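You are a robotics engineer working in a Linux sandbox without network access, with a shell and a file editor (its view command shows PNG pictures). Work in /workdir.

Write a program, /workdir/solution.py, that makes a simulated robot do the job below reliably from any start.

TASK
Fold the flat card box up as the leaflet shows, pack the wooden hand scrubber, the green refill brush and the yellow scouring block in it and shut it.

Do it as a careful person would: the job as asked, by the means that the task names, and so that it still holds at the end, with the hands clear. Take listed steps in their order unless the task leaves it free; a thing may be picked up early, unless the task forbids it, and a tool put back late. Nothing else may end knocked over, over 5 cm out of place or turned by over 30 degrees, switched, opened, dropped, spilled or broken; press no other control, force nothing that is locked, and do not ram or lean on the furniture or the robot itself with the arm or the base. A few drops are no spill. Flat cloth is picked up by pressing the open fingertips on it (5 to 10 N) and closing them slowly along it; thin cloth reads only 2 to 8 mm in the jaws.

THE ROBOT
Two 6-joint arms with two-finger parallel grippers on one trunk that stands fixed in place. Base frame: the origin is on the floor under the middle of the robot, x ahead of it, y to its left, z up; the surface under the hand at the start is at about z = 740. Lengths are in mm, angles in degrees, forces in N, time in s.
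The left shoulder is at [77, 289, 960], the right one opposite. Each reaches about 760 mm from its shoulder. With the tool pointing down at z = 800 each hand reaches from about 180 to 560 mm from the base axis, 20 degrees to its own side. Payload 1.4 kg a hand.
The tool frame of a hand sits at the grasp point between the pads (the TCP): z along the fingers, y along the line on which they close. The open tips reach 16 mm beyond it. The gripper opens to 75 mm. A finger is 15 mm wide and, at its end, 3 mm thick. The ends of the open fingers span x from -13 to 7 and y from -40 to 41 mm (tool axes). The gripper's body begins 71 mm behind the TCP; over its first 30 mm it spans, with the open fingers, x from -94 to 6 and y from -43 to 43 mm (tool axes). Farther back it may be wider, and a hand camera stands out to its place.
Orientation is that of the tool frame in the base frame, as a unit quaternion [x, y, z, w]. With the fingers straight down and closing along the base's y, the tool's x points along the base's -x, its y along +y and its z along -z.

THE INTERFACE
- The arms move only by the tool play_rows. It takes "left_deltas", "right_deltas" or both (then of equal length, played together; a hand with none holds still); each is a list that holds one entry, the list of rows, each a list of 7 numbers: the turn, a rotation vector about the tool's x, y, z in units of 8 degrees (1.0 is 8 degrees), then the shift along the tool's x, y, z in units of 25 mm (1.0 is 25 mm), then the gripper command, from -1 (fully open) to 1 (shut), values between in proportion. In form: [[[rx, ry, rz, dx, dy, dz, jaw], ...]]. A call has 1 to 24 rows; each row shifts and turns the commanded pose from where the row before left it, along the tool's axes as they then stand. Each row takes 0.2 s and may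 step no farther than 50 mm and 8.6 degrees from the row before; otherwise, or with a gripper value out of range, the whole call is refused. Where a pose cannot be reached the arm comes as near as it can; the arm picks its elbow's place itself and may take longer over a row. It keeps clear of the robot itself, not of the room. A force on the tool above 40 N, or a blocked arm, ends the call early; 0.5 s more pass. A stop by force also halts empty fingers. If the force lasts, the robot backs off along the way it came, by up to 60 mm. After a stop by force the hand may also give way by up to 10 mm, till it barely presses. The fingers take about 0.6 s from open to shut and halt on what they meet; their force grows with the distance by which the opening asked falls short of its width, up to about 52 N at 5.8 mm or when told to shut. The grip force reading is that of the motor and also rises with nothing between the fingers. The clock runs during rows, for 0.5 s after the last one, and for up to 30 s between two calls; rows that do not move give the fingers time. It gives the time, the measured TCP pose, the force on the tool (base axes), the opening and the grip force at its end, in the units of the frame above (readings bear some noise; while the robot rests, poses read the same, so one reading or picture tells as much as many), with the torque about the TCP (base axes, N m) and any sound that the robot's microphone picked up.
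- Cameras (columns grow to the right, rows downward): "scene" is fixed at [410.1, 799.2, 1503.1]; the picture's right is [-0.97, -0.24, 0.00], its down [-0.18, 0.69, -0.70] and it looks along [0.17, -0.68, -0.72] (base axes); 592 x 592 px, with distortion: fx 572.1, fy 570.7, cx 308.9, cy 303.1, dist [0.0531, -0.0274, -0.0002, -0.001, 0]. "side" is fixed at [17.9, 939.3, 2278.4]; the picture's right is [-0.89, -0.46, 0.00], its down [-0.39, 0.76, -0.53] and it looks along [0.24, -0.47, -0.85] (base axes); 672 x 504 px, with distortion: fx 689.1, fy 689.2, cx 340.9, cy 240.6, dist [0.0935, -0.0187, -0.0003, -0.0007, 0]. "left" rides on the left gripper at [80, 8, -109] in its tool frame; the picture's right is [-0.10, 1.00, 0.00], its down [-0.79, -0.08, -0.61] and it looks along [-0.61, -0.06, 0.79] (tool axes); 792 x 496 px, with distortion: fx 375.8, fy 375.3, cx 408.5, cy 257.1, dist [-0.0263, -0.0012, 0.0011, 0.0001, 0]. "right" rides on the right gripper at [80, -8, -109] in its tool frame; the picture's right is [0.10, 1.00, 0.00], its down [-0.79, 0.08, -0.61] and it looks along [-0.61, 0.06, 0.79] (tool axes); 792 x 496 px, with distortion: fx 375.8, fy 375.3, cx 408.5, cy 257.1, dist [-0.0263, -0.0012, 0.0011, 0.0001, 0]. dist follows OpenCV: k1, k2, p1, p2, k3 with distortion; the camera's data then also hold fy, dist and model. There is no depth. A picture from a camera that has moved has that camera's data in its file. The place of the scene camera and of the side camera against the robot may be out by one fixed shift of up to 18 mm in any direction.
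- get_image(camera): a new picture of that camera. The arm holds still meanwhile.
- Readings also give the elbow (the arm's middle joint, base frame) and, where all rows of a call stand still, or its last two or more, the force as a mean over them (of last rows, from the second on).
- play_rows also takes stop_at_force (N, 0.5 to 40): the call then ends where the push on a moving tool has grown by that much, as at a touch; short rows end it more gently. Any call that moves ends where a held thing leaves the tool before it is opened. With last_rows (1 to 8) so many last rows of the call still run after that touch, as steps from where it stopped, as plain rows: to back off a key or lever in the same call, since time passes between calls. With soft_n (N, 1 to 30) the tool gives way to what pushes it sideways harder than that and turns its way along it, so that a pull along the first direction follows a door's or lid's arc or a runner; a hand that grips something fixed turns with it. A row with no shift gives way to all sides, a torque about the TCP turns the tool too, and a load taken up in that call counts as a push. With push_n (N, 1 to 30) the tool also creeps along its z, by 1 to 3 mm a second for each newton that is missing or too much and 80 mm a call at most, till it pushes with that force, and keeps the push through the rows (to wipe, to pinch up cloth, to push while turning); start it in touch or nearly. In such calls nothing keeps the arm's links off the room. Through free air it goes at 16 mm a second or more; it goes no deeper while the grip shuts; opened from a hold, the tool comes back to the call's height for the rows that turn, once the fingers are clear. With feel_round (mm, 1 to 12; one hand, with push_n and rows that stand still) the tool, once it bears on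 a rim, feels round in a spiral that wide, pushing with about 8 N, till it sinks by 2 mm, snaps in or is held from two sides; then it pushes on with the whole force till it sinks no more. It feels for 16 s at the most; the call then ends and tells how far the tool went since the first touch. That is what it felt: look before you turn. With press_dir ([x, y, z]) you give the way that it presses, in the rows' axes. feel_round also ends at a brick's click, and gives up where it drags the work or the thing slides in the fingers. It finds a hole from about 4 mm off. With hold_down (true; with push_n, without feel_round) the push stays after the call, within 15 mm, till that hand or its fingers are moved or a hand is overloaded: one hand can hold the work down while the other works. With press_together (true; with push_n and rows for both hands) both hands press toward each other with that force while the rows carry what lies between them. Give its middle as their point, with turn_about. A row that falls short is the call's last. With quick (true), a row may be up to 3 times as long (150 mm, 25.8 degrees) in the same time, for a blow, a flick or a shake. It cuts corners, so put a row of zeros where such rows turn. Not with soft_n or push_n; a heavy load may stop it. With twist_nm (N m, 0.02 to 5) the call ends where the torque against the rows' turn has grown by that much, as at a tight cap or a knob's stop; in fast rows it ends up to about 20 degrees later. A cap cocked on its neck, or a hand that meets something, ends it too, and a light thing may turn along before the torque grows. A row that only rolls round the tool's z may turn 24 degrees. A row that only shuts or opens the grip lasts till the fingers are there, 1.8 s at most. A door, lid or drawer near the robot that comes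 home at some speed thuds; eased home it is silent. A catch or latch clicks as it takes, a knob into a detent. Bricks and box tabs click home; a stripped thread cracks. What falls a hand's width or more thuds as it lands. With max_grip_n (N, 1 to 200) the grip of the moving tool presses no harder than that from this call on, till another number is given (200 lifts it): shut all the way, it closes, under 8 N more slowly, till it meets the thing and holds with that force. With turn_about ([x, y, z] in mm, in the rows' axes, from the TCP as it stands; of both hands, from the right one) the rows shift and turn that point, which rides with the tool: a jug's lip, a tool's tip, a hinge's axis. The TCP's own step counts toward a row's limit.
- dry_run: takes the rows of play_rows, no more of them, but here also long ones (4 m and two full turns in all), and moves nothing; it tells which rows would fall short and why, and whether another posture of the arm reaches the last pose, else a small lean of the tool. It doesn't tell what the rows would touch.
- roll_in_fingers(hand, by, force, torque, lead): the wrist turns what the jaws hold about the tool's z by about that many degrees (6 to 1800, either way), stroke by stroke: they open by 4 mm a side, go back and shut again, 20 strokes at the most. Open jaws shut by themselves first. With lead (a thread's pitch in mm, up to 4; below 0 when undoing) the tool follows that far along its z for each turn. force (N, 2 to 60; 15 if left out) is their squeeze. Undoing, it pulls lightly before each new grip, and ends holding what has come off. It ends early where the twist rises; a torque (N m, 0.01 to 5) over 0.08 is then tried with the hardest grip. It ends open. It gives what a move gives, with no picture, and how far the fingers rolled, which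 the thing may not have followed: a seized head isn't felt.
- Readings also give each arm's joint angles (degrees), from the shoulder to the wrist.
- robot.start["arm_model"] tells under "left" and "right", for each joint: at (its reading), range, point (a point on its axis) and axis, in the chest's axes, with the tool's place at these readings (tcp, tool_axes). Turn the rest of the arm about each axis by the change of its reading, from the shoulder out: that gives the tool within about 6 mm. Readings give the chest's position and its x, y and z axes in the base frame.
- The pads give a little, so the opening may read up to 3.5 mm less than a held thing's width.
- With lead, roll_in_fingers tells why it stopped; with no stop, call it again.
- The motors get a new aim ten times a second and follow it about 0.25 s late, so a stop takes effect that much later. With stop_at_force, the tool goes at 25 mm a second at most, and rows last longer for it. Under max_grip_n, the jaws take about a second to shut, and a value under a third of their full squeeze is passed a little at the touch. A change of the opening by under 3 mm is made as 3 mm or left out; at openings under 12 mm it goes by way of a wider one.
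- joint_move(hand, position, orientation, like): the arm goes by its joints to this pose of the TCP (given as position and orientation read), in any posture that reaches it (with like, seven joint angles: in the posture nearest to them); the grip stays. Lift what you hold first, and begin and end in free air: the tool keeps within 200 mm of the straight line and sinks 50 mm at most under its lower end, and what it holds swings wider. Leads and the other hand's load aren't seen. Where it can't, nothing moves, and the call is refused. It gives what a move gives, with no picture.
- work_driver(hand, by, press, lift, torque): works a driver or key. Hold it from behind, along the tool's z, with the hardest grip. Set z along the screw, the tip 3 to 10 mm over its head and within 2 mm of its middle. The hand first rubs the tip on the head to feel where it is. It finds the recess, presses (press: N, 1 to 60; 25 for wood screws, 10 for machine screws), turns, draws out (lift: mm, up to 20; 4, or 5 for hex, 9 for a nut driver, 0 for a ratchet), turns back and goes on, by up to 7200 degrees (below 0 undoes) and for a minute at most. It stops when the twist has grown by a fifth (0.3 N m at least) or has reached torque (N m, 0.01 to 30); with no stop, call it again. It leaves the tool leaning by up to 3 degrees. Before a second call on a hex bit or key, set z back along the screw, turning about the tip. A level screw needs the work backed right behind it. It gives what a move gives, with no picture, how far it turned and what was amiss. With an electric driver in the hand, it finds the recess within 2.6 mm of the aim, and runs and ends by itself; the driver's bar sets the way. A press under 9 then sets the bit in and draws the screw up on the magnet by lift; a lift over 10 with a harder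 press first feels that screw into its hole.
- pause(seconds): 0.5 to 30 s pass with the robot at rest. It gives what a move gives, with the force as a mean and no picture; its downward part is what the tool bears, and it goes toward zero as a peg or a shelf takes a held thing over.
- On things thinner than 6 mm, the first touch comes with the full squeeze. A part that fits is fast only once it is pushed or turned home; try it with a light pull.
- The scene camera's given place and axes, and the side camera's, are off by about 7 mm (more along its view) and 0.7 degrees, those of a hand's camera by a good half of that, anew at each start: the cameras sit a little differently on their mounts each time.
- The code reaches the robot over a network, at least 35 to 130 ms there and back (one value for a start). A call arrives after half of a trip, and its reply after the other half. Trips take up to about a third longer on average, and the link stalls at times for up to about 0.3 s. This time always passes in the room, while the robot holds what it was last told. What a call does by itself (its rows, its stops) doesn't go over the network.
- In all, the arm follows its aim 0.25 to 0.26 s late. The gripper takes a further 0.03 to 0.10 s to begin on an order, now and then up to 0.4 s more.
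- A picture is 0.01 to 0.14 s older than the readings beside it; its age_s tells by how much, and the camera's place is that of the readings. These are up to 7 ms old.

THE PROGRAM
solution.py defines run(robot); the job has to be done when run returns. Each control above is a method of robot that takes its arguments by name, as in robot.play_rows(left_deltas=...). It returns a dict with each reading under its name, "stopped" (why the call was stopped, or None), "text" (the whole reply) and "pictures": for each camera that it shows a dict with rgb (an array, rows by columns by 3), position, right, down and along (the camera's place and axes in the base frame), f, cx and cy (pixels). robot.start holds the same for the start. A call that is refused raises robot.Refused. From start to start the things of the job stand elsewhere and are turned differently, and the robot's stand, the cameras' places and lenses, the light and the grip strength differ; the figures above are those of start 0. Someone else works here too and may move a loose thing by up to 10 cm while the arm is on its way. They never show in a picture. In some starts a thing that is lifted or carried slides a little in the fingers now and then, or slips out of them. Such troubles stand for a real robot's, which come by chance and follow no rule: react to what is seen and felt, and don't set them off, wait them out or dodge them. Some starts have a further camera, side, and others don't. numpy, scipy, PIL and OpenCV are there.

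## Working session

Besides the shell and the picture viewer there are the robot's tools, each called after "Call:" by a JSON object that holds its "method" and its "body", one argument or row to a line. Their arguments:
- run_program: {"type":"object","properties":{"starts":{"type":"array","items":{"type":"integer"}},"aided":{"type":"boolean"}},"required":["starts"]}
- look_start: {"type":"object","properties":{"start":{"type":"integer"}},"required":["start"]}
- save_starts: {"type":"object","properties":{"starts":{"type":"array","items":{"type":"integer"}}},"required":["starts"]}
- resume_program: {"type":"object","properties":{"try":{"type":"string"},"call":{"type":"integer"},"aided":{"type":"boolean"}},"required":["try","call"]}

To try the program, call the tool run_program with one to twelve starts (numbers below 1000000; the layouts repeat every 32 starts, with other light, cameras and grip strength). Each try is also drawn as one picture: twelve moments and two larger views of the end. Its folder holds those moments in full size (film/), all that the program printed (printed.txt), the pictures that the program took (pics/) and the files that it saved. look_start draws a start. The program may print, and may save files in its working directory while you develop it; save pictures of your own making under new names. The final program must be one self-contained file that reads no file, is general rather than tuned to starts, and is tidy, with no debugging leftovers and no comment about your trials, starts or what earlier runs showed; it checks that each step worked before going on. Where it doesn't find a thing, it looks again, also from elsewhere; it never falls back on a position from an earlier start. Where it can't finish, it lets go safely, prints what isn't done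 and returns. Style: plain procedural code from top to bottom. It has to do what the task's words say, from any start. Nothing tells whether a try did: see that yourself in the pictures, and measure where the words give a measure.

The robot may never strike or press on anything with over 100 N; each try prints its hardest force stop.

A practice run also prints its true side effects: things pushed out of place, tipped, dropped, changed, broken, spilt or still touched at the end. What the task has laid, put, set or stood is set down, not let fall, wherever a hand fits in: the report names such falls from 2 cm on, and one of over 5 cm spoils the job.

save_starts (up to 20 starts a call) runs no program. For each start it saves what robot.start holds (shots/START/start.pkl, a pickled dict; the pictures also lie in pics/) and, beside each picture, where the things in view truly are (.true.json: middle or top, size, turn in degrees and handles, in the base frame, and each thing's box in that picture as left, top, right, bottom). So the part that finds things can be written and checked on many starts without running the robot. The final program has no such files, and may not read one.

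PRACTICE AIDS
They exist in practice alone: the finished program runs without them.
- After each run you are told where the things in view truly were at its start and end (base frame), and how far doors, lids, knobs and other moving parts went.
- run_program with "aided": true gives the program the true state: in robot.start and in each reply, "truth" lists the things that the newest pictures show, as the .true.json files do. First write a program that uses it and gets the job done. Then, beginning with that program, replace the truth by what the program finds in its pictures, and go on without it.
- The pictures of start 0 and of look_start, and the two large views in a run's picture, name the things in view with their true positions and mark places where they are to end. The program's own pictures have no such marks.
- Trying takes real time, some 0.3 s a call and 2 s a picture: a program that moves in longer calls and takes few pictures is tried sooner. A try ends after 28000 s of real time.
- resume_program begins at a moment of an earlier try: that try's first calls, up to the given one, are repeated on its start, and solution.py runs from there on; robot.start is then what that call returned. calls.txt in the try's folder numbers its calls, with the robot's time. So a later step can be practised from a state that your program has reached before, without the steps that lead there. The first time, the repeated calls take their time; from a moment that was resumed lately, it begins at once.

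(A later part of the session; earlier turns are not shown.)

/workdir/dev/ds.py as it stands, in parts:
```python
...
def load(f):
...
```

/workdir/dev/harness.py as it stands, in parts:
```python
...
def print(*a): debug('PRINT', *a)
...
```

```bash
cd /workdir; ls runs | tail -12; cut -c1-220 runs/068_start177/log.txt | grep -v "^  *\(table\|bears\|holds\|pried\)" | tail -150
```

```text
syn_start27
syn_start28
syn_start29
syn_start3
syn_start30
syn_start31
syn_start4
syn_start5
syn_start6
syn_start7
syn_start8
syn_start9
    squeezed gap 8.6 err [-1.7  2.5 -0.5] LB=88 RB=86 FW=90 WT=86 IW=95 tip [ -0.1 -77.2  14.9] F [ 5.  5. -0.]
    strip 10 gap 9.0 grip 17 err [-1.9  2.8 -0.5] LB=88 RB=86 WT=86 IW=95 tip [ -0.6 -77.   14.9] F [ 2.  2. 14.]
    strip 16 gap 9.0 grip 18 err [-1.9  2.8 -0.5] LB=88 RB=86 WT=86 IW=95 tip [ -0.5 -76.9  16.2] F [-4. -2. 19.]
    strip 22 gap 9.3 grip 14 err [-2.   2.9 -0.5] LB=88 RB=86 FW=90 WT=87 IW=94 tip [ -0.4 -76.1   6.1] F [ 0.  0. 22.]
    squeezed gap 8.6 err [-2.1  3.5 -0.5] LB=88 RB=86 FW=90 WT=86 IW=94 tip [ -0.4 -76.6  14.2] F [6. 3. 0.]
    strip 10 gap 9.3 grip 9 err [-2.1  3.9 -0.5] LB=88 RB=86 WT=87 IW=94 tip [ -1.3 -76.5   8.1] F [-2. -2. 11.]
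    strip 16 gap 9.3 grip 8 err [-2.1  3.8 -0.4] LB=88 RB=86 FW=90 WT=87 IW=94 tip [ -0.1 -77.5   5.4] F [-3. -3. 14.]
    strip 22 gap 9.3 grip 8 err [-2.1  3.9 -0.4] LB=88 RB=86 FW=90 WT=87 IW=94 tip [  0.  -76.2   7.4] F [ 5.  3. 15.]
    squeezed gap 8.6 err [-2.6  4.5 -0.3] LB=88 RB=86 FW=90 WT=86 IW=94 tip [ -1.3 -78.6  15.5] F [-1. -0.  1.]
    strip 10 gap 9.3 grip 14 err [-2.5  4.7 -0.3] LB=88 RB=86 FW=90 WT=86 IW=94 tip [ -0.7 -78.9  14.5] F [ 3.  3. 15.]
    strip 16 gap 9.3 grip 14 err [-2.5  4.9 -0.2] LB=88 RB=86 FW=90 WT=86 IW=94 tip [ -0.6 -78.6  11.4] F [-1. -1. 15.]
    strip 22 gap 9.3 grip 13 err [-2.6  4.8 -0.3] LB=88 RB=86 FW=90 WT=87 IW=94 tip [ -0.8 -78.2   6.5] F [-3. -1. 17.]
  #155 look 0.89 at 342 123 8 err [ 0.7 -2.6 -0.3] LS=91 RS=93 LF=89 RF=92 LB=94(88) RB=89(86) FW=88 WT=68(86) IW=104(93)
== front wall 0 right [ 8.1 -0.1 -0.4 -0.1] 10 -0.24
  #156 glance left 33/40 at 343 124 8 err [ 2.  -1.4  0. ]
  #157 glance right 49/77 at 341 122 8 err [-0.9 -1.7 -0.7]
    k7 1N gap 31 err [-1.8  0.4 -0.9] LB=88 RB=86 WT=86 IW=93 r,off [27.  10.1] tip [ -3.  -66.6  36.1] F [-2. -1. -2.]
    k8 0N gap 21 err [-2.   0.6 -0.9] LB=88 RB=86 WT=86 IW=93 r,off [25.7  9.8] tip [ -3.5 -69.3  33.2] F [-1. -4. -3.]
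    k9 0N gap 18 err [-2.1  1.  -1. ] LB=88 RB=86 FW=90 WT=86 IW=93 r,off [22.3 -7.8] tip [ -3.8 -70.4  31. ] F [-6. -9.  0.]
    k10 1N gap 26 err [-2.1  1.1 -1. ] LB=88 RB=86 FW=90 WT=86 IW=93 r,off [33.  10.2] tip [ -1.5 -66.3  21.9] F [-4. -8.  3.]
    down 27 tip [ -0.3 -76.4   4.3] F [3. 2. 1.]
    squeezed gap 8.6 err [-2.1  2.  -1. ] LB=88 RB=86 WT=86 IW=94 tip [ -1.5 -77.5   4.4] F [-1. -0.  0.]
    strip 10 gap 9.3 grip 10 err [-2.3  2.5 -1. ] LB=88 RB=86 WT=86 IW=94 tip [ -1.3 -77.    3.6] F [ 1.  2. 15.]
    strip 16 gap 9.3 grip 9 err [-2.3  2.5 -1. ] LB=88 RB=86 WT=86 IW=94 tip [ -1.4 -76.7   4.7] F [-3. -2. 17.]
    strip 22 gap 9.3 grip 9 err [-2.3  2.5 -1. ] LB=88 RB=86 WT=86 IW=94 tip [ -3.2 -77.    4.3] F [ 3.  1. 26.]
    squeezed gap 8.6 err [-2.8  3.8 -1.1] LB=88 RB=86 WT=86 IW=94 tip [  0.2 -77.5  15.6] F [-5. -4.  1.]
    strip 10 gap 9.0 grip 18 err [-2.8  4.  -1.2] LB=88 RB=86 WT=86 IW=94 tip [  0.7 -78.1  16.7] F [-4. -3. 13.]
    strip 16 gap 9.3 grip 16 err [-2.8  4.  -1.2] LB=88 RB=86 WT=86 IW=94 tip [ -0.2 -76.9  13.9] F [-1. -1. 18.]
  ODD None stopped in row 4 (right hand): the force on the tool passed its limit at 40 N (the readings are from after the stop); the commanded pose is now the measured one []
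      ['work', 'fold_front', 'seat_tabs', 'strip', 'follow'] (array([  3.6,  31.1, 132.7,  14.6,  68.3,  70. ]), [-0.7, 1.3, 4.6]) (array([48.2, 60.2, 63.8, 54.9, 92.4, 38.3]), [0.5, -0.3, 3.5])
PRINT the right arm was held up
    squeezed gap 8.6 err [-3.1  5.5 -0.9] LB=88 RB=86 WT=87 IW=94 tip [ -2.6 -78.1  15.2] F [ 4.  1. -0.]
    strip 10 gap 9.6 grip 9 err [-3.1  5.7 -0.9] LB=88 RB=86 WT=87 IW=94 tip [ -3.5 -78.2  11.3] F [ 1. -1. 11.]
    strip 16 gap 9.3 grip 9 err [-3.1  5.7 -0.9] LB=88 RB=86 WT=87 IW=93 tip [ -2.9 -79.    5.2] F [-2. -1. 14.]
    strip 22 gap 9.3 grip 9 err [-3.1  5.8 -0.9] LB=88 RB=86 WT=87 IW=93 tip [ -3.2 -77.6   7. ] F [-0. -1. 15.]
    squeezed gap 8.6 err [-3.5  6.6 -1.1] LB=88 RB=86 WT=87 IW=94 tip [ -3.1 -79.4  13.6] F [6. 3. 1.]
    strip 10 gap 9.3 grip 13 err [-3.3  6.9 -0.9] LB=88 RB=86 WT=87 IW=94 tip [ -3.8 -79.5  11.8] F [ 0. -1. 14.]
    strip 16 gap 9.3 grip 14 err [-3.3  6.9 -0.9] LB=88 RB=86 FW=90 WT=87 IW=94 tip [ -2.8 -80.5   9.2] F [-3. -2. 14.]
    strip 22 gap 9.3 grip 13 err [-3.3  7.1 -0.9] LB=88 RB=86 FW=90 WT=87 IW=94 tip [ -3.2 -79.1   6.7] F [ 3.  1. 18.]
  #177 look 0.85 at 344 114 8 err [-0.4 -2.  -0.6] LS=91 RS=93 LF=88 RF=92 LB=94(88) RB=89(86) FW=87 WT=82(86) IW=91
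  in place front wall -0.23
  place [380 160   0] -0.24
  route [344.4 113.8   8. ] [380 160   0] [ 2.9 78.1 30. ] [20. 32. 30. 29. 30. 33. 37. 43. 52. 60. 41. 16.]
  carry left left side [30.  -0.1 -0.  -0.5] 4 -0.0
  #178 glance left 13/33 at 346 115 9 err [ 1.5 -1.1  0.1]
 [0N 2.2] [0N 2.2] [0N 2.2] [0N 2.2] [0N 2.2]    led tip [-96.3   0.4  31.5] F [-2.  2.  0.]
  #179 look 0.88 at 380 161 0 err [ 4.  -0.3  0.1] LS=89 RS=94(91) LF=88 RF=92 LB=94(88) RB=89 FW=88 WT=82(86) IW=90(93)
== front wall 0 right [ 8.4  5.3 -0.1 -2.3] 10 -0.25
  #180 glance left 56/67 at 381 160 1 err [ 5.6 -0.4  0.9]
  #181 glance right 73/81 at 378 160 -0 err [ 1.9 -0.6 -0.7]
    k7 1N gap 31 err [ 1.7  0.1 -0.6] RS=91 LB=88 WT=86 IW=93 r,off [30.2  9.6] tip [ -5.6 -66.1  32.8] F [-1. -0. -2.]
    k8 0N gap 21 err [ 1.7  0.1 -0.6] RS=91 LB=88 FW=90 WT=86 IW=93 r,off [23.5  9.1] tip [ -5.1 -68.4  35.5] F [-2. -5. -3.]
    k9 0N gap 16 err [ 1.7  0.2 -0.5] RS=91 LB=88 FW=90 WT=86 IW=93 r,off [19.5 -7.5] tip [ -5.1 -69.7  34. ] F [-3. -9.  2.]
    k10 2N gap 28 err [ 1.7  0.1 -0.5] RS=91 LB=88 FW=90 WT=86 IW=93 r,off [32.2  8.4] tip [ -3.1 -63.8  22.7] F [-3. -9.  2.]
    down 27 tip [ -4.  -70.1   5. ] F [4. 8. 2.]
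    squeezed gap 8.6 err [ 1.4  0.8 -0.6] RS=91 LB=88 WT=87 IW=94 tip [ -3.5 -74.5   6.3] F [-1.  0.  0.]
    strip 10 gap 9.3 grip 10 err [ 1.2  0.9 -0.6] RS=91 LB=88 WT=87 IW=94 tip [ -3.9 -73.8   4.6] F [ 3.  4. 14.]
    strip 16 gap 9.3 grip 10 err [ 1.2  0.9 -0.6] RS=91 LB=88 WT=87 IW=94 tip [ -3.7 -73.1   5.8] F [-3. -4. 17.]
    strip 22 gap 9.3 grip 10 err [ 1.2  0.9 -0.6] RS=91 LB=88 WT=87 IW=94 tip [ -4.8 -73.2   5.6] F [-1. -1. 24.]
    squeezed gap 8.6 err [ 0.8  1.6 -0.6] RS=91 LB=88 WT=86 IW=94 tip [ -2.9 -75.4  14.7] F [-7. -8.  0.]
    strip 10 gap 9.0 grip 18 err [ 0.7  1.8 -0.4] RS=91 LB=88 WT=86 IW=94 tip [ -2.9 -74.7  16. ] F [ 1.  3. 15.]
    strip 16 gap 9.3 grip 16 err [ 0.7  1.8 -0.4] RS=91 LB=88 WT=86 IW=94 tip [ -2.8 -74.1  10.8] F [-1.  0. 17.]
    strip 22 gap 9.0 grip 15 err [ 0.7  1.8 -0.4] RS=91 LB=88 WT=87 IW=94 tip [ -3.  -73.1   6.9] F [-2. -2. 21.]
    squeezed gap 8.6 err [ 0.7  1.9 -0.5] RS=91 LB=88 WT=87 IW=94 tip [ -3.8 -75.7  14.3] F [-2. -3.  2.]
    strip 10 gap 9.3 grip 9 err [ 0.7  1.9 -0.5] RS=91 LB=88 WT=87 IW=94 tip [ -3.5 -75.    9.6] F [-2. -1. 11.]
    strip 16 gap 9.3 grip 8 err [ 0.7  2.  -0.4] RS=91 LB=88 WT=87 IW=94 tip [ -3.7 -75.1   8.2] F [ 2.  2. 10.]
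    strip 22 gap 9.3 grip 8 err [ 0.7  2.  -0.4] RS=91 LB=88 WT=87 IW=94 tip [ -3.8 -74.1   8.1] F [-3. -3. 14.]
    squeezed gap 8.6 err [ 0.7  2.  -0.4] RS=91 LB=88 WT=86 IW=94 tip [ -4.4 -74.3  13.7] F [2. 2. 0.]
    strip 10 gap 9.3 grip 13 err [ 0.7  2.1 -0.4] RS=91 LB=88 WT=86 IW=94 tip [ -5.1 -73.5  14.1] F [ 0. -1. 14.]
    strip 16 gap 9.3 grip 13 err [ 0.7  2.1 -0.4] RS=91 LB=88 WT=87 IW=94 tip [ -3.8 -73.8   5.8] F [-0.  0. 17.]
    strip 22 gap 9.0 grip 13 err [ 0.7  2.  -0.4] RS=91 LB=88 WT=87 IW=94 tip [ -3.7 -73.4   7.2] F [-1. -2. 22.]
  #202 look 0.93 at 382 156 -0 err [ 4.8 -2.  -0.2] LS=88(91) RS=94 LF=87 RF=92 LB=96(88) RB=88 FW=88 WT=67(86) IW=104(93)
== front wall 0 right [ 7.6  4.6 -0.7 -2.4] 10 -0.24
  #203 glance left 41/55 at 381 158 -0 err [ 4.2 -0.3 -0.2]
  #204 glance right 77/84 at 379 157 -1 err [ 1.8 -0.2 -0.5]
    k7 1N gap 31 err [ 1.   1.4 -0.5] LS=91 RS=91 LB=88 WT=86 IW=93 r,off [30.6 10.4] tip [ -4.9 -66.9  32.4] F [-3. -3. -4.]
    k8 0N gap 21 err [ 0.9  1.6 -0.5] LS=91 RS=91 LB=88 FW=90 WT=86 IW=93 r,off [19.2 -9.3] tip [ -4.8 -69.7  32.2] F [-3. -5. -3.]
    k9 0N gap 18 err [ 0.8  1.6 -0.5] LS=91 RS=91 LF=90 LB=88 FW=90 WT=86 IW=93 r,off [23.3 -7.4] tip [ -5.3 -70.6  30.1] F [-4. -9. -1.]
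    k10 1N gap 26 err [ 0.8  1.7 -0.5] LS=91 RS=91 LF=90 LB=88 FW=90 WT=86 IW=93 r,off [32.4  9.9] tip [ -4.8 -66.2  22.4] F [-2. -7.  4.]
    down 27 tip [ -3.1 -70.2   4.8] F [4. 7. 2.]
    squeezed gap 8.6 err [ 0.8  2.6 -0.5] LS=91 RS=91 LB=88 WT=86 IW=94 tip [ -3.8 -76.4   4.6] F [ 2.  2. -0.]
    strip 10 gap 9.0 grip 13 err [ 0.8  2.8 -0.5] LS=91 RS=91 LB=88 WT=86 IW=94 tip [ -4.4 -75.4   4.5] F [ 2.  4. 17.]
    strip 16 gap 9.0 grip 13 err [ 0.8  2.8 -0.5] LS=91 RS=91 LB=88 WT=86 IW=94 tip [ -4.  -75.3   5.5] F [-4. -4. 18.]
    strip 22 gap 9.0 grip 13 err [ 0.8  2.8 -0.5] LS=91 RS=91 LB=88 WT=86 IW=94 tip [ -5.8 -76.1   5. ] F [ 1.  0. 26.]
    squeezed gap 8.6 err [ 0.5  3.9 -0.3] LS=91 RS=91 LB=88 WT=86 IW=95 tip [ -4.4 -75.6  16.9] F [5. 5. 1.]
    strip 10 gap 9.0 grip 18 err [ 0.5  4.1 -0.3] LS=91 RS=91 LB=88 WT=86 IW=95 tip [ -4.6 -75.3  17.4] F [-1. -1. 13.]
    strip 16 gap 9.0 grip 17 err [ 0.5  4.2 -0.3] LS=91 RS=91 LB=88 WT=86 IW=95 tip [ -3.1 -75.9  18.3] F [-0. -1. 21.]
    strip 22 gap 9.3 grip 14 err [ 0.5  4.3 -0.3] LS=91 RS=91 LB=88 FW=90 WT=87 IW=93 tip [ -5.  -74.5   6.8] F [ 2.  0. 22.]
    squeezed gap 8.6 err [ 0.3  4.7 -0.3] LS=91 RS=91 LB=88 FW=90 WT=87 IW=94 tip [ -2.7 -77.1  15.9] F [ 3.  3. -0.]
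    strip 10 gap 9.6 grip 9 err [ 0.3  4.8 -0.3] LS=91 RS=91 LB=88 FW=90 WT=87 IW=93 tip [ -2.  -77.7  11.4] F [-2. -1. 12.]
    strip 16 gap 9.6 grip 9 err [ 0.3  4.7 -0.3] LS=91 RS=91 LB=88 WT=87 IW=93 tip [ -3.6 -77.1   7. ] F [-3. -2. 10.]
    strip 22 gap 9.3 grip 8 err [ 0.3  4.7 -0.3] LS=91 RS=91 LB=88 WT=87 IW=93 tip [ -2.2 -76.1   8.1] F [-2. -4. 14.]
    squeezed gap 8.6 err [ 0.3  4.9 -0.3] LS=91 RS=91 LB=88 FW=90 WT=87 IW=94 tip [ -3.1 -76.5  15. ] F [ 1. -1. -1.]
    strip 10 gap 9.3 grip 13 err [ 0.3  4.9 -0.2] LS=91 RS=91 LB=88 FW=90 WT=87 IW=94 tip [ -3.1 -76.   15.3] F [ 1.  1. 16.]
    strip 16 gap 9.3 grip 14 err [ 0.3  5.  -0.3] LS=91 RS=91 LB=88 FW=90 WT=87 IW=93 tip [ -2.2 -76.8   6. ] F [ 1.  0. 17.]
    strip 22 gap 9.0 grip 13 err [ 0.3  5.  -0.3] LS=91 RS=91 LB=88 FW=90 WT=87 IW=93 tip [ -3.4 -74.7   7.7] F [-1. -3. 18.]
  #225 look 0.94 at 384 150 -1 err [ 4.9 -1.2 -0.1] LS=88(91) RS=94 LF=89 RF=92 LB=95(88) RB=88 FW=87 WT=82(87) IW=91
== front wall 0 right [ 7.6  3.7 -0.5 -1.5] 10 -0.23
  #226 glance left 46/66 at 383 151 -0 err [ 4.4 -0.8 -0.1]
  #227 glance right 74/84 at 380 149 -1 err [ 0.5 -1.1 -0.7]
    k7 1N gap 33 err [ 0.3  0.8 -0.6] LS=91 RS=91 LB=88 WT=87 r,off [30.2  9.8] tip [ -2.7 -65.5  33.2] F [ 2.  0. -2.]
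    k8 0N gap 21 err [ 0.3  1.2 -0.7] LS=91 RS=91 LB=88 FW=90 WT=87 r,off [26.7  9.5] tip [ -3.4 -69.1  32.1] F [-1. -4. -3.]
    k9 0N gap 18 err [ 0.1  1.3 -0.7] LS=91 RS=91 LB=88 FW=90 WT=87 r,off [22.7 -8.2] tip [ -3.4 -70.   30.6] F [ 1. -3. -2.]
    k10 1N gap 27 err [ 0.   1.6 -0.6] LS=91 RS=91 LB=88 FW=90 WT=87 r,off [33.   9.9] tip [ -3.2 -65.6  21.8] F [ 1. -3.  4.]
    down 27 tip [ -3.  -71.6   4.7] F [3. 6. 3.]
    squeezed gap 8.6 err [-0.4  2.5 -0.8] LS=91 RS=91 LB=88 FW=90 WT=87 IW=94 tip [ -3.4 -76.5   3.9] F [2. 2. 0.]
    strip 10 gap 9.0 grip 14 err [-0.5  2.6 -0.8] LS=91 RS=91 LB=88 FW=90 WT=87 IW=94 tip [ -3.8 -76.    3.9] F [-5. -4. 14.]
    strip 16 gap 9.0 grip 13 err [-0.5  2.6 -0.8] LS=91 RS=91 LB=88 FW=90 WT=87 IW=94 tip [ -3.6 -75.5   5.3] F [-4. -2. 18.]
    strip 22 gap 9.0 grip 13 err [-0.5  2.6 -0.8] LS=91 RS=91 LB=88 FW=90 WT=87 IW=94 tip [ -4.  -75.1   5.9] F [-2. -1. 25.]
  ODD None stopped in row 1 (left hand): the force on the tool passed its limit at 40 N (the readings are from after the stop); the commanded pose is now the measured one []
      ['<lambda>', 'work', 'fold_front', 'seat_tabs', 'set_gap'] (array([ -1.2,  37.4, 118.3,  23.5,  69. ,  58.4]), [0.6, 0.3, 1.1]) (array([48.9, 66.6, 48.8, 61.7, 94.9, 47.9]), [-0.8, 0.6, -0.6])
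    squeezed gap 8.6 err [-1.6  4.6 -0.7] LS=91 RS=91 LB=88 FW=90 WT=87 IW=94 tip [ -2.4 -77.5  15.8] F [-0. -2. -0.]
    strip 10 gap 9.0 grip 17 err [-1.6  5.  -0.7] LS=91 RS=91 LB=88 FW=90 WT=87 IW=94 tip [ -3.1 -77.4  15.8] F [ 3.  4. 15.]
    strip 16 gap 9.0 grip 17 err [-1.6  5.  -0.7] LS=91 RS=91 LB=88 FW=90 WT=87 IW=94 tip [ -2.5 -76.9  17. ] F [-1. -2. 18.]
    strip 22 gap 9.3 grip 14 err [-1.6  5.4 -0.8] LS=91 RS=91 LB=88 FW=90 WT=87 tip [ -2.6 -77.3   6.6] F [ 2.  3. 21.]
    squeezed gap 8.6 err [-1.7  6.3 -0.6] LS=91 RS=91 LB=88 FW=90 WT=87 IW=94 tip [ -3.2 -77.8  15.2] F [-3. -6.  2.]
    strip 10 gap 9.6 grip 9 err [-1.7  6.4 -0.7] LS=91 RS=91 LB=88 FW=90 WT=87 tip [ -3.  -77.7  13.8] F [ 0.  1. 11.]
    strip 16 gap 9.3 grip 9 err [-1.7  6.6 -0.6] LS=91 RS=91 LB=88 FW=90 WT=87 tip [ -4.3 -77.8   5.8] F [ 0. -1. 14.]
    strip 22 gap 9.3 grip 8 err [-1.7  6.6 -0.6] LS=91 RS=91 LB=88 FW=90 WT=87 tip [ -3.3 -77.3   7.8] F [ 1.  2. 16.]
    squeezed gap 8.6 err [-1.8  7.1 -0.6] LS=91 RS=91 LB=88 FW=90 WT=87 IW=94 tip [ -2.9 -78.6  15.3] F [-0. -3.  0.]
    strip 10 gap 9.3 grip 13 err [-1.8  7.3 -0.5] LS=91 RS=91 LB=88 FW=90 WT=87 tip [ -3.7 -78.7  13.3] F [ 3.  2. 14.]
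    strip 16 gap 9.3 grip 14 err [-1.8  7.4 -0.5] LS=91 RS=91 LB=88 FW=90 WT=87 tip [ -2.3 -78.8  12. ] F [ 0.  1. 15.]
    strip 22 gap 9.3 grip 14 err [-1.8  7.6 -0.6] LS=91 RS=91 LB=88 FW=90 WT=87 tip [ -3.2 -78.2   6.9] F [-1. -1. 21.]
  #248 look 0.91 at 385 141 -1 err [ 4.5 -1.6  0. ] LS=88 RS=94 LF=90 RF=92 LB=95(88) RB=88 FW=87 WT=67(86) IW=105(93)
== front wall 0 right [ 7.7  2.1 -0.8 -0.7] 10 -0.22
  #249 glance left 51/64 at 385 142 -1 err [ 4.2 -0.4 -0.1]
  #250 glance right 70/85 at 381 141 -1 err [ 0.8 -0.8 -0.7]
    k7 1N gap 31 err [ 0.2  0.1 -0.7] RS=91 LB=88 WT=86 IW=93 r,off [28.9  9.3] tip [ -2.1 -65.8  34.1] F [-1. -1. -2.]
    k8 0N gap 22 err [ 0.1  0.2 -0.7] RS=91 LB=88 FW=90 WT=86 IW=93 r,off [25.6  9.1] tip [ -2.9 -68.3  33.5] F [-4. -6. -1.]
    k9 0N gap 16 err [ 0.1  0.3 -0.7] RS=91 LB=88 FW=90 WT=86 IW=93 r,off [22.8 -7.1] tip [ -3.  -70.2  30.7] F [ -5. -10.   0.]
    k10 1N gap 28 err [-0.   0.6 -0.7] RS=91 LB=88 FW=90 WT=86 IW=93 r,off [32.3  8.6] tip [ -1.6 -64.1  22.7] F [-4. -8.  2.]
    down 27 tip [ -2.2 -70.4   4.2] F [4. 8. 4.]
    squeezed gap 8.6 err [-0.2  1.  -0.7] RS=91 LB=88 FW=90 WT=87 IW=94 tip [ -3.1 -75.3   3.7] F [1. 4. 1.]
    strip 10 gap 9.0 grip 13 err [-0.4  1.3 -0.5] RS=91 LB=88 FW=90 WT=87 IW=94 tip [ -3.4 -74.7   3.6] F [-3. -3. 14.]
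    strip 16 gap 9.0 grip 13 err [-0.4  1.3 -0.5] RS=91 LB=88 FW=90 WT=87 IW=94 tip [ -3.6 -74.    4.5] F [-0.  1. 21.]
    strip 22 gap 9.0 grip 13 err [-0.4  1.3 -0.5] RS=91 LB=88 FW=90 WT=87 IW=94 tip [ -3.9 -73.4   5.4] F [-2. -2. 26.]
    squeezed gap 8.6 err [-0.8  2.2 -0.6] RS=91 LB=88 WT=86 IW=94 tip [ -1.3 -76.1  12.7] F [1. 1. 0.]
    strip 10 gap 9.0 grip 17 err [-0.8  2.4 -0.6] RS=91 LB=88 WT=86 IW=94 tip [ -1.5 -75.7  13.1] F [ 1.  2. 15.]
    strip 16 gap 9.0 grip 17 err [-0.8  2.4 -0.6] RS=91 LB=88 WT=86 IW=94 tip [ -1.3 -75.3  13.8] F [ 1.  2. 19.]
    strip 22 gap 9.0 grip 15 err [-0.8  2.6 -0.6] RS=91 LB=88 FW=90 WT=87 IW=93 tip [ -2.3 -75.3   5.3] F [ 0.  1. 24.]
    squeezed gap 8.6 err [-1.3  3.4 -0.4] RS=91 LB=88 FW=90 WT=87 IW=94 tip [ -0.1 -76.9  15.6] F [-1. -0.  3.]
    strip 10 gap 9.3 grip 9 err [-1.3  3.4 -0.5] RS=91 LB=88 WT=87 IW=93 tip [  0.4 -76.7  11.3] F [ 1.  1. 10.]
    strip 16 gap 9.3 grip 8 err [-1.4  3.4 -0.5] RS=91 LB=88 FW=90 WT=88 IW=93 tip [  0.  -76.2   5.8] F [-3. -4. 13.]
    strip 22 gap 9.3 grip 8 err [-1.4  3.4 -0.5] RS=91 LB=88 FW=90 WT=88 IW=93 tip [  0.9 -75.4   7.7] F [-1.  1. 15.]
    squeezed gap 8.6 err [-1.6  3.9 -0.3] RS=91 LB=88 FW=90 WT=87 IW=93 tip [ -0.2 -75.9  16.1] F [ 1. -2. -0.]
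    strip 10 gap 9.3 grip 13 err [-1.6  3.9 -0.3] RS=91 LB=88 FW=90 WT=87 IW=93 tip [ -0.7 -75.6  16.5] F [ 1.  1. 15.]
    strip 16 gap 9.3 grip 13 err [-1.6  4.  -0.3] RS=91 LB=88 FW=90 WT=88 IW=93 tip [  0.9 -76.2   9. ] F [-1.  0. 16.]
    strip 22 gap 9.3 grip 13 err [-1.6  4.  -0.3] RS=91 LB=88 FW=90 WT=88 IW=93 tip [ -0.4 -74.8   7.3] F [ 4.  4. 17.]
  #271 look 0.91 at 387 136 -1 err [ 3.7 -1.2  0.1] LS=88 RS=94 LF=89 RF=92 LB=95(88) RB=89(86) FW=87(90) WT=65(87) IW=105(92)
PRINT the front wall could not be folded. Not done: rolling the front wall
```

```bash
cd /workdir; grep -n "ODD\|== front\|look\|PRINT" runs/068_start177/log.txt | cut -c1-200 | sed -n 10,45p; echo; n=$(grep -n "== front" runs/068_start177/log.txt | sed -n 1p | cut -d: -f1); sed -n "$n,+75p" runs/068_start177/log.txt | cut -c1-190
```

```text
116:  #35 look 0.88 at 407 202 -79 err [ 5.7 -0.6 -0.2] LS=76 RS=82 LF=86(90) RF=83(90) LB=92(89) RB=-24
132:  #37 look 0.87 at 385 244 -71 err [ 4.2  0.8 -0.3] LS=77 RS=78(81) LF=86(90) RF=86(90) LB=92(89) RB=-26
137: [-12 0.0N] [23 0.9N] [57 1.1N] [91 2.7N]PRINT the left hand is far off its path
138:  #40 look 0.88 at 376 250 -67 err [ 3.8 -0.8 -0.3] LS=76 RS=86(88) LF=88 RF=86(90) LB=91 RB=0(32)
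155:  #44 look 0.92 at 375 252 -66 err [ 3.7  0.1 -0.2] LS=77 RS=83 LF=88 RF=86(90) LB=92(88) RB=91(87)
160:  #46 look 0.94 at 375 251 -67 err [4.4 0.9 0.2] LS=90 RS=84 LF=86(90) RF=85(90) LB=95(88) RB=90(87)
177:  #48 look 0.92 at 342 262 0 err [ 4.9  1.3 -0.2] LS=95(91) RS=83 LF=87(90) RF=88 LB=88 RB=89
178:== front wall 0 right [14.3  5.  -0.9 -3. ] 4 -1.22
189:  #53 look 0.93 at 337 260 1 err [-0.1 -1.2  0.3] LS=92 RS=85 LF=87(90) RF=90 LB=90 RB=87 FW=46 WT=16(13) IW=1(3)
196:  #55 look 0.82 at 379 161 9 err [3.8 0.4 0.3] LS=89 RS=88(85) LF=85(90) RF=91 LB=94(88) RB=88 FW=44 WT=17(13) IW=1
197:== front wall 0 right [ 7.5  7.2 -1.  -3. ] 10 -0.27
204:  ODD None stopped in row 7 (right hand): the held thing left the tool; the commanded pose is now the measured one []
206:  ODD None stopped in row 7 (right hand): the held thing left the tool; the commanded pose is now the measured one []
215:  ODD None stopped in row 1 (left hand): the force on the tool passed its limit at 40 N (the readings are from after the stop); the commanded pose is now the measured one []
229:  #81 look 0.75 at 380 153 8 err [ 3.7 -0.8  0.1] LS=88 RS=92 LF=88 RF=92 LB=94(88) RB=89(87) FW=61(90) WT=46(84) IW=7(95)
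230:== front wall 0 right [ 7.8  5.6 -0.6 -3. ] 10 -0.25
258:  #107 look 0.83 at 381 144 7 err [ 2.5 -0.9 -0. ] LS=89 RS=94 LF=89 RF=92 LB=95(88) RB=89(86) FW=87(90) WT=64(87) IW=105(93)
265:  #109 look 0.96 at 336 138 8 err [ 1.6 -1.   0.1] LS=90 RS=93 LF=89 RF=92 LB=94(88) RB=90(86) FW=88 WT=68(87) IW=104(92)
266:== front wall 0 right [ 8.  -0.  -0.3 -0.2] 10 -0.24
291:  #132 look 0.93 at 339 130 8 err [ 1.3 -2.6 -0.2] LS=91 RS=93 LF=89 RF=92 LB=95(88) RB=90(86) FW=87 WT=68(86) IW=103(93)
292:== front wall 0 right [ 8.  -0.1 -0.1  0.1] 10 -0.24
317:  #155 look 0.89 at 342 123 8 err [ 0.7 -2.6 -0.3] LS=91 RS=93 LF=89 RF=92 LB=94(88) RB=89(86) FW=88 WT=68(86) IW=104(93)
318:== front wall 0 right [ 8.1 -0.1 -0.4 -0.1] 10 -0.24
334:  ODD None stopped in row 4 (right hand): the force on the tool passed its limit at 40 N (the readings are from after the stop); the commanded pose is now the measured one []
336:PRINT the right arm was held up
345:  #177 look 0.85 at 344 114 8 err [-0.4 -2.  -0.6] LS=91 RS=93 LF=88 RF=92 LB=94(88) RB=89(86) FW=87 WT=82(86) IW=91
352:  #179 look 0.88 at 380 161 0 err [ 4.  -0.3  0.1] LS=89 RS=94(91) LF=88 RF=92 LB=94(88) RB=89 FW=88 WT=82(86) IW=90(93)
353:== front wall 0 right [ 8.4  5.3 -0.1 -2.3] 10 -0.25
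378:  #202 look 0.93 at 382 156 -0 err [ 4.8 -2.  -0.2] LS=88(91) RS=94 LF=87 RF=92 LB=96(88) RB=88 FW=88 WT=67(86) IW=104(93)
379:== front wall 0 right [ 7.6  4.6 -0.7 -2.4] 10 -0.24
404:  #225 look 0.94 at 384 150 -1 err [ 4.9 -1.2 -0.1] LS=88(91) RS=94 LF=89 RF=92 LB=95(88) RB=88 FW=87 WT=82(87) IW=91
405:== front wall 0 right [ 7.6  3.7 -0.5 -1.5] 10 -0.23
418:  ODD None stopped in row 1 (left hand): the force on the tool passed its limit at 40 N (the readings are from after the stop); the commanded pose is now the measured one []
432:  #248 look 0.91 at 385 141 -1 err [ 4.5 -1.6  0. ] LS=88 RS=94 LF=90 RF=92 LB=95(88) RB=88 FW=87 WT=67(86) IW=105(93)
433:== front wall 0 right [ 7.7  2.1 -0.8 -0.7] 10 -0.22
458:  #271 look 0.91 at 387 136 -1 err [ 3.7 -1.2  0.1] LS=88 RS=94 LF=89 RF=92 LB=95(88) RB=89(86) FW=87(90) WT=65(87) IW=105(92)

== front wall 0 right [14.3  5.  -0.9 -3. ] 4 -1.22
  #49 glance left 49/60 at 340 262 -0 err [ 3.2  0.7 -1. ]
    holds tip [30.3 29.6  5.3] F [-3.  3. 25.]
  #50 glance right 64/68 at 340 262 0 err [ 3.2  1.4 -0.3]
    table tip [  -3.7 -191.5    0.6] F [-0.  0.  9.]
    bears tip [  -4.7 -190.4   -0.3] F [ -5. -18.   2.]
    pried err [ 3.1  1.2 -0.2] LS=91 LF=90 WT=9 tip [  -4.  -181.9   70. ] F [3. 5. 0.]
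 [2N 0.0]    k1 2N gap 0 tip [  -1.9 -173.6   29.7] F [-0. -4. -2.]
 [3N 0.0]    k2 2N gap 0 tip [  -5.9 -143.7   25.8] F [-3. -7.  2.]
 [2N 0.0]    k3 2N gap 0 tip [  -4.1 -121.8   51.5] F [-1. -3. -4.]
 [1N 36.5]    k4 2N gap 36 err [ 3.2  1.3 -0.2] LS=91 LF=90 RF=92 FW=90 WT=25 IW=9 r,off [32.4 -2.6] tip [  2.  -70.4  76.6] F [-1. -1.  3.]
  #53 look 0.93 at 337 260 1 err [-0.1 -1.2  0.3] LS=92 RS=85 LF=87(90) RF=90 LB=90 RB=87 FW=46 WT=16(13) IW=1(3)
  in place front wall -1.52
  place [380 160   8] -0.28
  route [337.  259.9   0.6] [380 160   8] [-4.2  2.3  5.7] [20. 30. 40. 44. 46. 48. 40. 33. 24. 18. 14. 13.]
  carry left right side [30.  0.  0.  1.] 2 -0.0
  #54 glance left 31/44 at 343 263 -0 err [ 6.2  1.8 -1.1]
 [0N 2.2] [1N 2.2] [1N 2.2]    led tip [98.7  1.  32.9] F [-6.  5.  2.]
  #55 look 0.82 at 379 161 9 err [3.8 0.4 0.3] LS=89 RS=88(85) LF=85(90) RF=91 LB=94(88) RB=88 FW=44 WT=17(13) IW=1
== front wall 0 right [ 7.5  7.2 -1.  -3. ] 10 -0.27
  #56 glance left 44/50 at 379 159 9 err [ 3.8 -1.6  0.7]
    holds tip [-3.5 58.2  7.3] F [-3.  7. 27.]
  #57 glance right 70/77 at 374 157 8 err [-0.7 -3.5 -0.2]
 [1N 35.5]    k4 2N gap 36 err [-1.3 -2.2 -0.1] RS=85 LF=90 LB=88 FW=90 WT=21 IW=6 r,off [18.2  1.3] tip [ -3.3 -77.8  65.3] F [-5. -6.  2.]
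    k5 2N gap 47 err [-1.5 -2.2 -0. ] RS=85 LF=93 LB=88 FW=91 WT=35 IW=12 r,off [-24.1   0.8] tip [ -3.  -71.5  58.7] F [-3. -6.  5.]
    k6 4N gap 41 err [-1.5 -2.1  0. ] LF=95 RF=96 LB=88 FW=91 WT=66 IW=13 r,off [23.5  0.9] tip [ -2.6 -62.4  47.8] F [ 2. -2.  6.]
  ODD None stopped in row 7 (right hand): the held thing left the tool; the commanded pose is now the measured one []
    k7 6N gap 29 err [-1.5 -1.7  0. ] LF=92 LB=88 FW=90 WT=97 IW=10 r,off [19.7 -1.2] tip [ -2.7 -62.7  40.8] F [ 1. -3.  8.]
  ODD None stopped in row 7 (right hand): the held thing left the tool; the commanded pose is now the measured one []
    k8 6N gap 21 err [-1.9 -1.5  0.2] LF=90 LB=88 FW=90 WT=97 IW=44 r,off [17.7 -3.1] tip [ -2.4 -65.6  38.1] F [4. 1. 5.]
    k9 6N gap 17 err [-1.9 -1.3  0.2] LF=90 LB=88 FW=90 WT=98 IW=59 r,off [21.4 -3.1] tip [ -3.5 -66.9  33.2] F [-2. -6.  6.]
    k10 6N gap 26 err [-1.9 -1.4  0.2] LF=90 LB=88 FW=90 WT=98 IW=56 r,off [36.8 -3.4] tip [ -3.3 -63.   22.2] F [-6. -9.  6.]
    down 27 tip [ -0.9 -65.8  15. ] F [4. 6. 5.]
    squeezed gap 8.6 err [-1.9 -1.   0.4] LF=90 LB=88 FW=90 WT=72 IW=109 tip [ -1.7 -73.5  18.5] F [ 2.  3. -3.]
    strip 10 gap 9.3 grip 13 err [-2.2 -0.1  0.4] LF=90 LB=88 FW=90 WT=80 IW=100 tip [ -2.6 -72.9  14.5] F [-2. -2. 11.]
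    strip 16 gap 9.3 grip 9 err [-2.2 -0.1  0.4] LF=90 LB=88 FW=90 WT=81 IW=99 tip [ -3.5 -73.5   6.2] F [ 1.  1. 15.]
    strip 22 gap 9.3 grip 9 err [-2.2 -0.1  0.4] LF=90 LB=88 FW=90 WT=81 IW=99 tip [ -2.2 -72.9   8.5] F [ 0.  2. 16.]
  ODD None stopped in row 1 (left hand): the force on the tool passed its limit at 40 N (the readings are from after the stop); the commanded pose is now the measured one []
      ['<lambda>', 'work', 'fold_front', 'seat_tabs', 'set_gap'] (array([ -3.1,  34.4, 124.7,  17.9,  68.7,  62.4]), [0.7, -0.1, 0.8]) (array([50. , 65.6, 51. , 56. , 96.6, 40.5]), [1.0, 1.6
    squeezed gap 8.6 err [-3.   1.1  0.5] LF=90 LB=88 FW=90 WT=82 IW=99 tip [ -4.  -74.5  11.9] F [ 5.  3. -0.]
    strip 10 gap 9.0 grip 18 err [-3.2  1.4  0.4] LF=90 LB=88 FW=90 WT=82 IW=99 tip [ -4.6 -73.4  12.5] F [ 0.  0. 14.]
    strip 16 gap 9.0 grip 18 err [-3.2  1.4  0.4] LF=90 LB=88 FW=90 WT=82 IW=99 tip [ -2.8 -74.   13.4] F [-3. -3. 18.]
    strip 22 gap 9.0 grip 15 err [-3.2  1.8  0.5] LF=90 LB=88 FW=90 WT=84 IW=97 tip [ -3.3 -73.2   7.1] F [ 1. -0. 22.]
    squeezed gap 8.6 err [-3.6  2.2  0.5] LF=90 LB=88 FW=90 WT=84 IW=97 tip [ -3.  -75.7  15.1] F [3. 2. 0.]
    strip 10 gap 9.3 grip 9 err [-3.8  2.4  0.4] LF=90 LB=88 FW=90 WT=84 IW=97 tip [ -3.3 -74.8   9.7] F [ 1.  1. 10.]
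    strip 16 gap 9.3 grip 9 err [-3.8  2.5  0.4] LF=90 LB=88 FW=90 WT=84 IW=96 tip [ -2.6 -76.2   6.4] F [-3. -3. 14.]
    strip 22 gap 9.3 grip 8 err [-3.8  2.6  0.5] LF=90 LB=88 FW=90 WT=84 IW=96 tip [ -2.7 -74.    8.4] F [ 4.  4. 16.]
    squeezed gap 8.6 err [-4.   2.9  0.4] LF=90 LB=88 FW=90 WT=84 IW=96 tip [ -4.  -75.5  15.6] F [ 1.  1. -0.]
    strip 10 gap 9.3 grip 14 err [-4.   3.1  0.4] LF=90 LB=88 FW=90 WT=84 IW=96 tip [ -4.9 -74.7  15.7] F [-3. -4. 13.]
    strip 16 gap 9.3 grip 14 err [-4.   3.1  0.4] LF=90 LB=88 FW=90 WT=84 IW=96 tip [ -3.3 -75.6   9.2] F [ 0.  1. 16.]
    strip 22 gap 9.0 grip 13 err [-4.   3.1  0.4] LF=90 LB=88 FW=90 WT=84 IW=96 tip [ -4.5 -74.8   8.2] F [ 2.  2. 16.]
  #81 look 0.75 at 380 153 8 err [ 3.7 -0.8  0.1] LS=88 RS=92 LF=88 RF=92 LB=94(88) RB=89(87) FW=61(90) WT=46(84) IW=7(95)
== front wall 0 right [ 7.8  5.6 -0.6 -3. ] 10 -0.25
  #82 glance left 38/46 at 381 152 9 err [ 4.7 -1.8  1. ]
    holds tip [ 1.5 58.1  7.5] F [ 0.  9. 27.]
  #83 glance right 46/82 at 376 151 7 err [-1.3 -2.3 -0.7]
 [1N 36.2]    k4 2N gap 36 err [-1.5 -0.9 -0.4] LB=88 RB=87 FW=90 WT=84 IW=95 r,off [-22.6  -6.8] tip [ -1.8 -78.   66.6] F [-5. -2.  2.]
    k5 1N gap 46 err [-1.5 -0.7 -0.4] LB=88 RB=87 FW=90 WT=84 IW=95 r,off [16.7 16.9] tip [ -5.1 -69.1  53.1] F [ 1.  1. -2.]
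    k6 1N gap 40 err [-1.5 -0.3 -0.5] LB=88 RB=87 FW=90 WT=84 IW=95 r,off [22.5 10.3] tip [ -1.6 -64.1  45. ] F [-1.  1. -2.]
    k7 1N gap 31 err [-1.5  0.  -0.4] LB=88 RB=87 FW=90 WT=84 IW=95 r,off [24.1  8.1] tip [ -4.6 -64.6  39.5] F [-4. -6.  2.]
    k8 0N gap 20 err [-1.7  0.2 -0.3] LB=88 RB=87 FW=90 WT=84 IW=95 r,off [23.3  8.7] tip [ -4.  -68.4  35.7] F [ 1. -4. -3.]
    k9 0N gap 18 err [-1.6  0.5 -0.3] LB=88 RB=87 FW=90 WT=84 IW=95 r,off [21.  -8.4] tip [ -4.7 -69.6  32.5] F [-6. -8.  0.]
    k10 1N gap 26 err [-1.6  0.6 -0.3] LB=88 RB=87 FW=90 WT=84 IW=95 r,off [32.7  8.7] tip [ -2.7 -65.2  22.5] F [ -7. -10.   2.]
    down 27 tip [ -5.4 -72.4   4.7] F [3. 4. 3.]
    squeezed gap 8.6 err [-2.2  1.2 -0.4] LB=88 RB=87 FW=90 WT=85 IW=96 tip [ -2.7 -76.1   5.9] F [-3. -4.  0.]
    strip 10 gap 9.3 grip 9 err [-2.2  1.5 -0.3] LB=88 RB=87 FW=90 WT=85 IW=96 tip [ -3.1 -75.7   4.4] F [-0.  0. 11.]
    strip 16 gap 9.3 grip 10 err [-2.2  1.6 -0.3] LB=88 RB=87 FW=90 WT=85 IW=96 tip [ -2.5 -75.    5.4] F [-4. -2. 17.]
    strip 22 gap 9.0 grip 9 err [-2.2  1.6 -0.3] LB=88 RB=87 FW=90 WT=85 IW=96 tip [ -2.7 -74.9   6.4] F [ 2.  2. 21.]
    squeezed gap 8.6 err [-2.5  2.7 -0.2] LB=88 RB=86 FW=90 WT=85 IW=96 tip [ -4.2 -75.8  13.8] F [ 3.  1. -0.]
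    strip 10 gap 9.0 grip 18 err [-2.5  2.9 -0.2] LB=88 RB=86 FW=90 WT=85 IW=96 tip [ -4.7 -74.8  14.1] F [ 4.  2. 16.]
    strip 16 gap 9.0 grip 18 err [-2.5  3.  -0.2] LB=88 RB=86 FW=90 WT=85 IW=96 tip [ -3.1 -75.9  15.2] F [ 0.  1. 20.]
    strip 22 gap 9.3 grip 14 err [-2.6  3.4 -0.2] LB=88 RB=86 FW=90 WT=86 IW=94 tip [ -4.9 -76.3   5.4] F [ 2.  1. 23.]
    squeezed gap 8.6 err [-2.7  4.  -0.1] LB=88 RB=86 FW=90 WT=86 IW=94 tip [ -3.9 -76.2  17.2] F [-4. -5.  2.]
    strip 10 gap 9.3 grip 9 err [-2.8  4.2 -0.1] LB=88 RB=86 FW=90 WT=87 IW=94 tip [ -4.1 -76.3  11.5] F [ 2. -0. 10.]
    strip 16 gap 9.3 grip 8 err [-2.8  4.3 -0.2] LB=88 RB=86 FW=90 WT=87 IW=93 tip [ -5.1 -76.    6.1] F [-2. -2. 14.]
    strip 22 gap 9.3 grip 8 err [-2.8  4.3 -0.2] LB=88 RB=86 FW=90 WT=87 IW=93 tip [ -3.6 -76.4   8.1] F [-1. -1. 14.]
```

```bash
cd /workdir/dev; python3 - <<'E'
import pickle,glob
for n in (55,81,107,271):
    d=pickle.load(open('/workdir/runs/068_start177/v%03d.pkl'%n,'rb'))
    print(n,d['S']['clicks'],d['S']['seated'])
E
cd ..; grep -c click runs/068_start177/calls.txt runs/068_start177/log.txt; head -3 runs/068_start177/calls.txt; for r in runs/06[5-8]_*; do echo $r $(grep -o "ODD [a-z, ]*click[a-z, ]*" $r/log.txt | tr '\n' '|'); done
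```

```text
55 0 False
81 0 False
107 0 False
271 0 False
runs/068_start177/calls.txt:0
runs/068_start177/log.txt:0
1 9.5 s play_rows
2 12.3 s play_rows
3 12.5 s get_image
runs/065_start100 ODD click, click |
runs/065_start101 ODD click, click |
runs/065_start110 ODD click, click |
runs/065_start112 ODD click, click |
runs/065_start113 ODD click, click |
runs/065_start116 ODD click, click |
runs/065_start118 ODD click, click |
runs/065_start119 ODD click, click |
runs/065_start120 ODD click, click |
runs/065_start127 ODD click, click |
runs/065_start128
runs/065_start129 ODD click, click |
runs/066_start110
runs/067_start130 ODD click, click |
runs/067_start131
runs/067_start132 ODD click, click |
runs/067_start133 ODD click, click |
runs/067_start134 ODD click, click |
runs/067_start135 ODD click, click |
runs/067_start136 ODD click, click |
runs/067_start137 ODD click, click |
runs/067_start142 ODD click, click |
runs/067_start145 ODD click, click |
runs/067_start151 ODD click, click |
runs/067_start160 ODD click, click |
runs/068_start131
runs/068_start163 ODD click, click |
runs/068_start168 ODD click, click |
runs/068_start177
runs/068_start195 ODD click, click |
runs/068_start200 ODD click, click |
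runs/068_start209 ODD click, click |
runs/068_start227 ODD click, click |
runs/068_start232
runs/068_start259 ODD click, click |
```

```bash
cd /workdir/dev; cat j_look.py; grep -n "clicks" *.py | grep -v "^d_fold\|^b_move"
```

```text
# ---------------------------------------------------------------- keeping track of the box

ANGLES = np.arange(0, 113, 4)
LOOKS = [(-10, 30, 0, 340), (-30, 15, 50, 400), (10, 40, -50, 400)]


def track(views, box, unsure):
    """Fits the box to the views; the creases just worked are searched over their whole range. Gives the state and
    the share of its silhouette that was found."""
    place = dict(x=12, y=12, yaw=5)
    box = fit_box(views, box, place, reaches=(20, 14, 10, 7))[0]
    for names, angles in unsure:
        box = scan_angles(views, box, names, angles)
    loose = {name: 5 for name in sorted(S['loose']) if box[name] != 0}
    box, _, _, found = fit_box(views, box, {**place, **loose}, reaches=(10, 7, 5, 4, 4))
    if box['tip']:
        box['tip'] = box['back wall'] = (box['tip'] + box['back wall']) / 2
    return box, sum(f.sum() for f in found) / (sum(len(f) for f in found) + 1)


def look(begin=0):
    """Finds the box anew with both hands' cameras, from other places if need be. A lid may have sprung open."""
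    S['loose'].update(name for names, _ in S['unsure'] for name in names)
    guesses = [S['box']] + [state(SPRUNG)] * int(S['box']['lid'] > 45)
    shown = [(box, S['loose'] | {'base'}) for box in guesses]
    shown += [(with_angles(S['box'], names, angle), names) for names, angles in S['unsure'] for angle in angles[[0, -1]]]
    points = np.vstack([apply(T, RIM[name]) for box, names in shown for name, T in panel_poses(box).items() if name in names])
    every = [([name], ANGLES) for name in PANELS if name in S['loose']]
    for wanted in np.roll(LOOKS, -begin, 0):
        left = viewpoint('left', points, wanted)
        right = viewpoint('right', points, wanted, arm_balls('left', left, 75))
        travel('right', right, 0)
        travel('left', left, 0)
        views = [take_view(h) for h in HANDS]
        debug_views(views, True)
        fits = [track(views, guess, S['unsure']) for guess in guesses]
        if max(fits, key=second)[1] < .75:
            fits += [track(views, locate_box(views, guess, 125, 40), S['unsure']) for guess in guesses]
        box, share = max(fits, key=second)
        if share < .55:
            box, share = max((box, share), track(views, box, S['unsure'] + every), key=second)
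        debug_box('look %.2f' % share, box)
        if share > .55:
            S.update(box=box, unsure=[])
            return
    raise Setback('the box is not to be seen as it should be')


def approach(h, T, distance, gap):
    """Goes to within this distance of a pose and makes sure from there that the box is where it was. A poor view is
    not heeded again where a proper look has since found the box unmoved."""
    travel(h, joints(h, stand_off(h, T, distance)), gap)
    view, place = take_view(h), blank_pose()[:3, 3]
    box, _, _, (found,) = fit_box([view], S['box'], dict(x=4, y=4, yaw=2))
    debug_views([view], None)
    debug_box('glance %s %d/%d' % (h, found.sum(), len(found)), box, False)
    if (len(found) <= 25 or found.mean() > .3) and norm(blank_pose(box)[:3, 3] - place) < 12:
        S['box'] = box
    elif norm(place - S['doubted']) > 6:
        S['doubted'] = place
        raise Setback('the box has moved')
h_start.py:143:    S.update(robot=robot, attempt=0, clicks=0, clutter=[], edge=0, loose=set(), unsure=[], doubted=0, seated=False,
mk0.py:9:    S.update(attempt=0,clicks=0,clutter=[],edge=0,loose=set(),unsure=[],seated=False,vacant=[],fallen={})
off.py:7:S.update(attempt=0,clutter=[],edge=0,clicks=0,loose=set(),unsure=[],reply={h+'_finger_gap':0 for h in HANDS})
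x1.py:2:    S.update(robot=robot, clicks=0, clutter=[], edge=0, loose=set(), unsure=[], seated=False, packed={})
```

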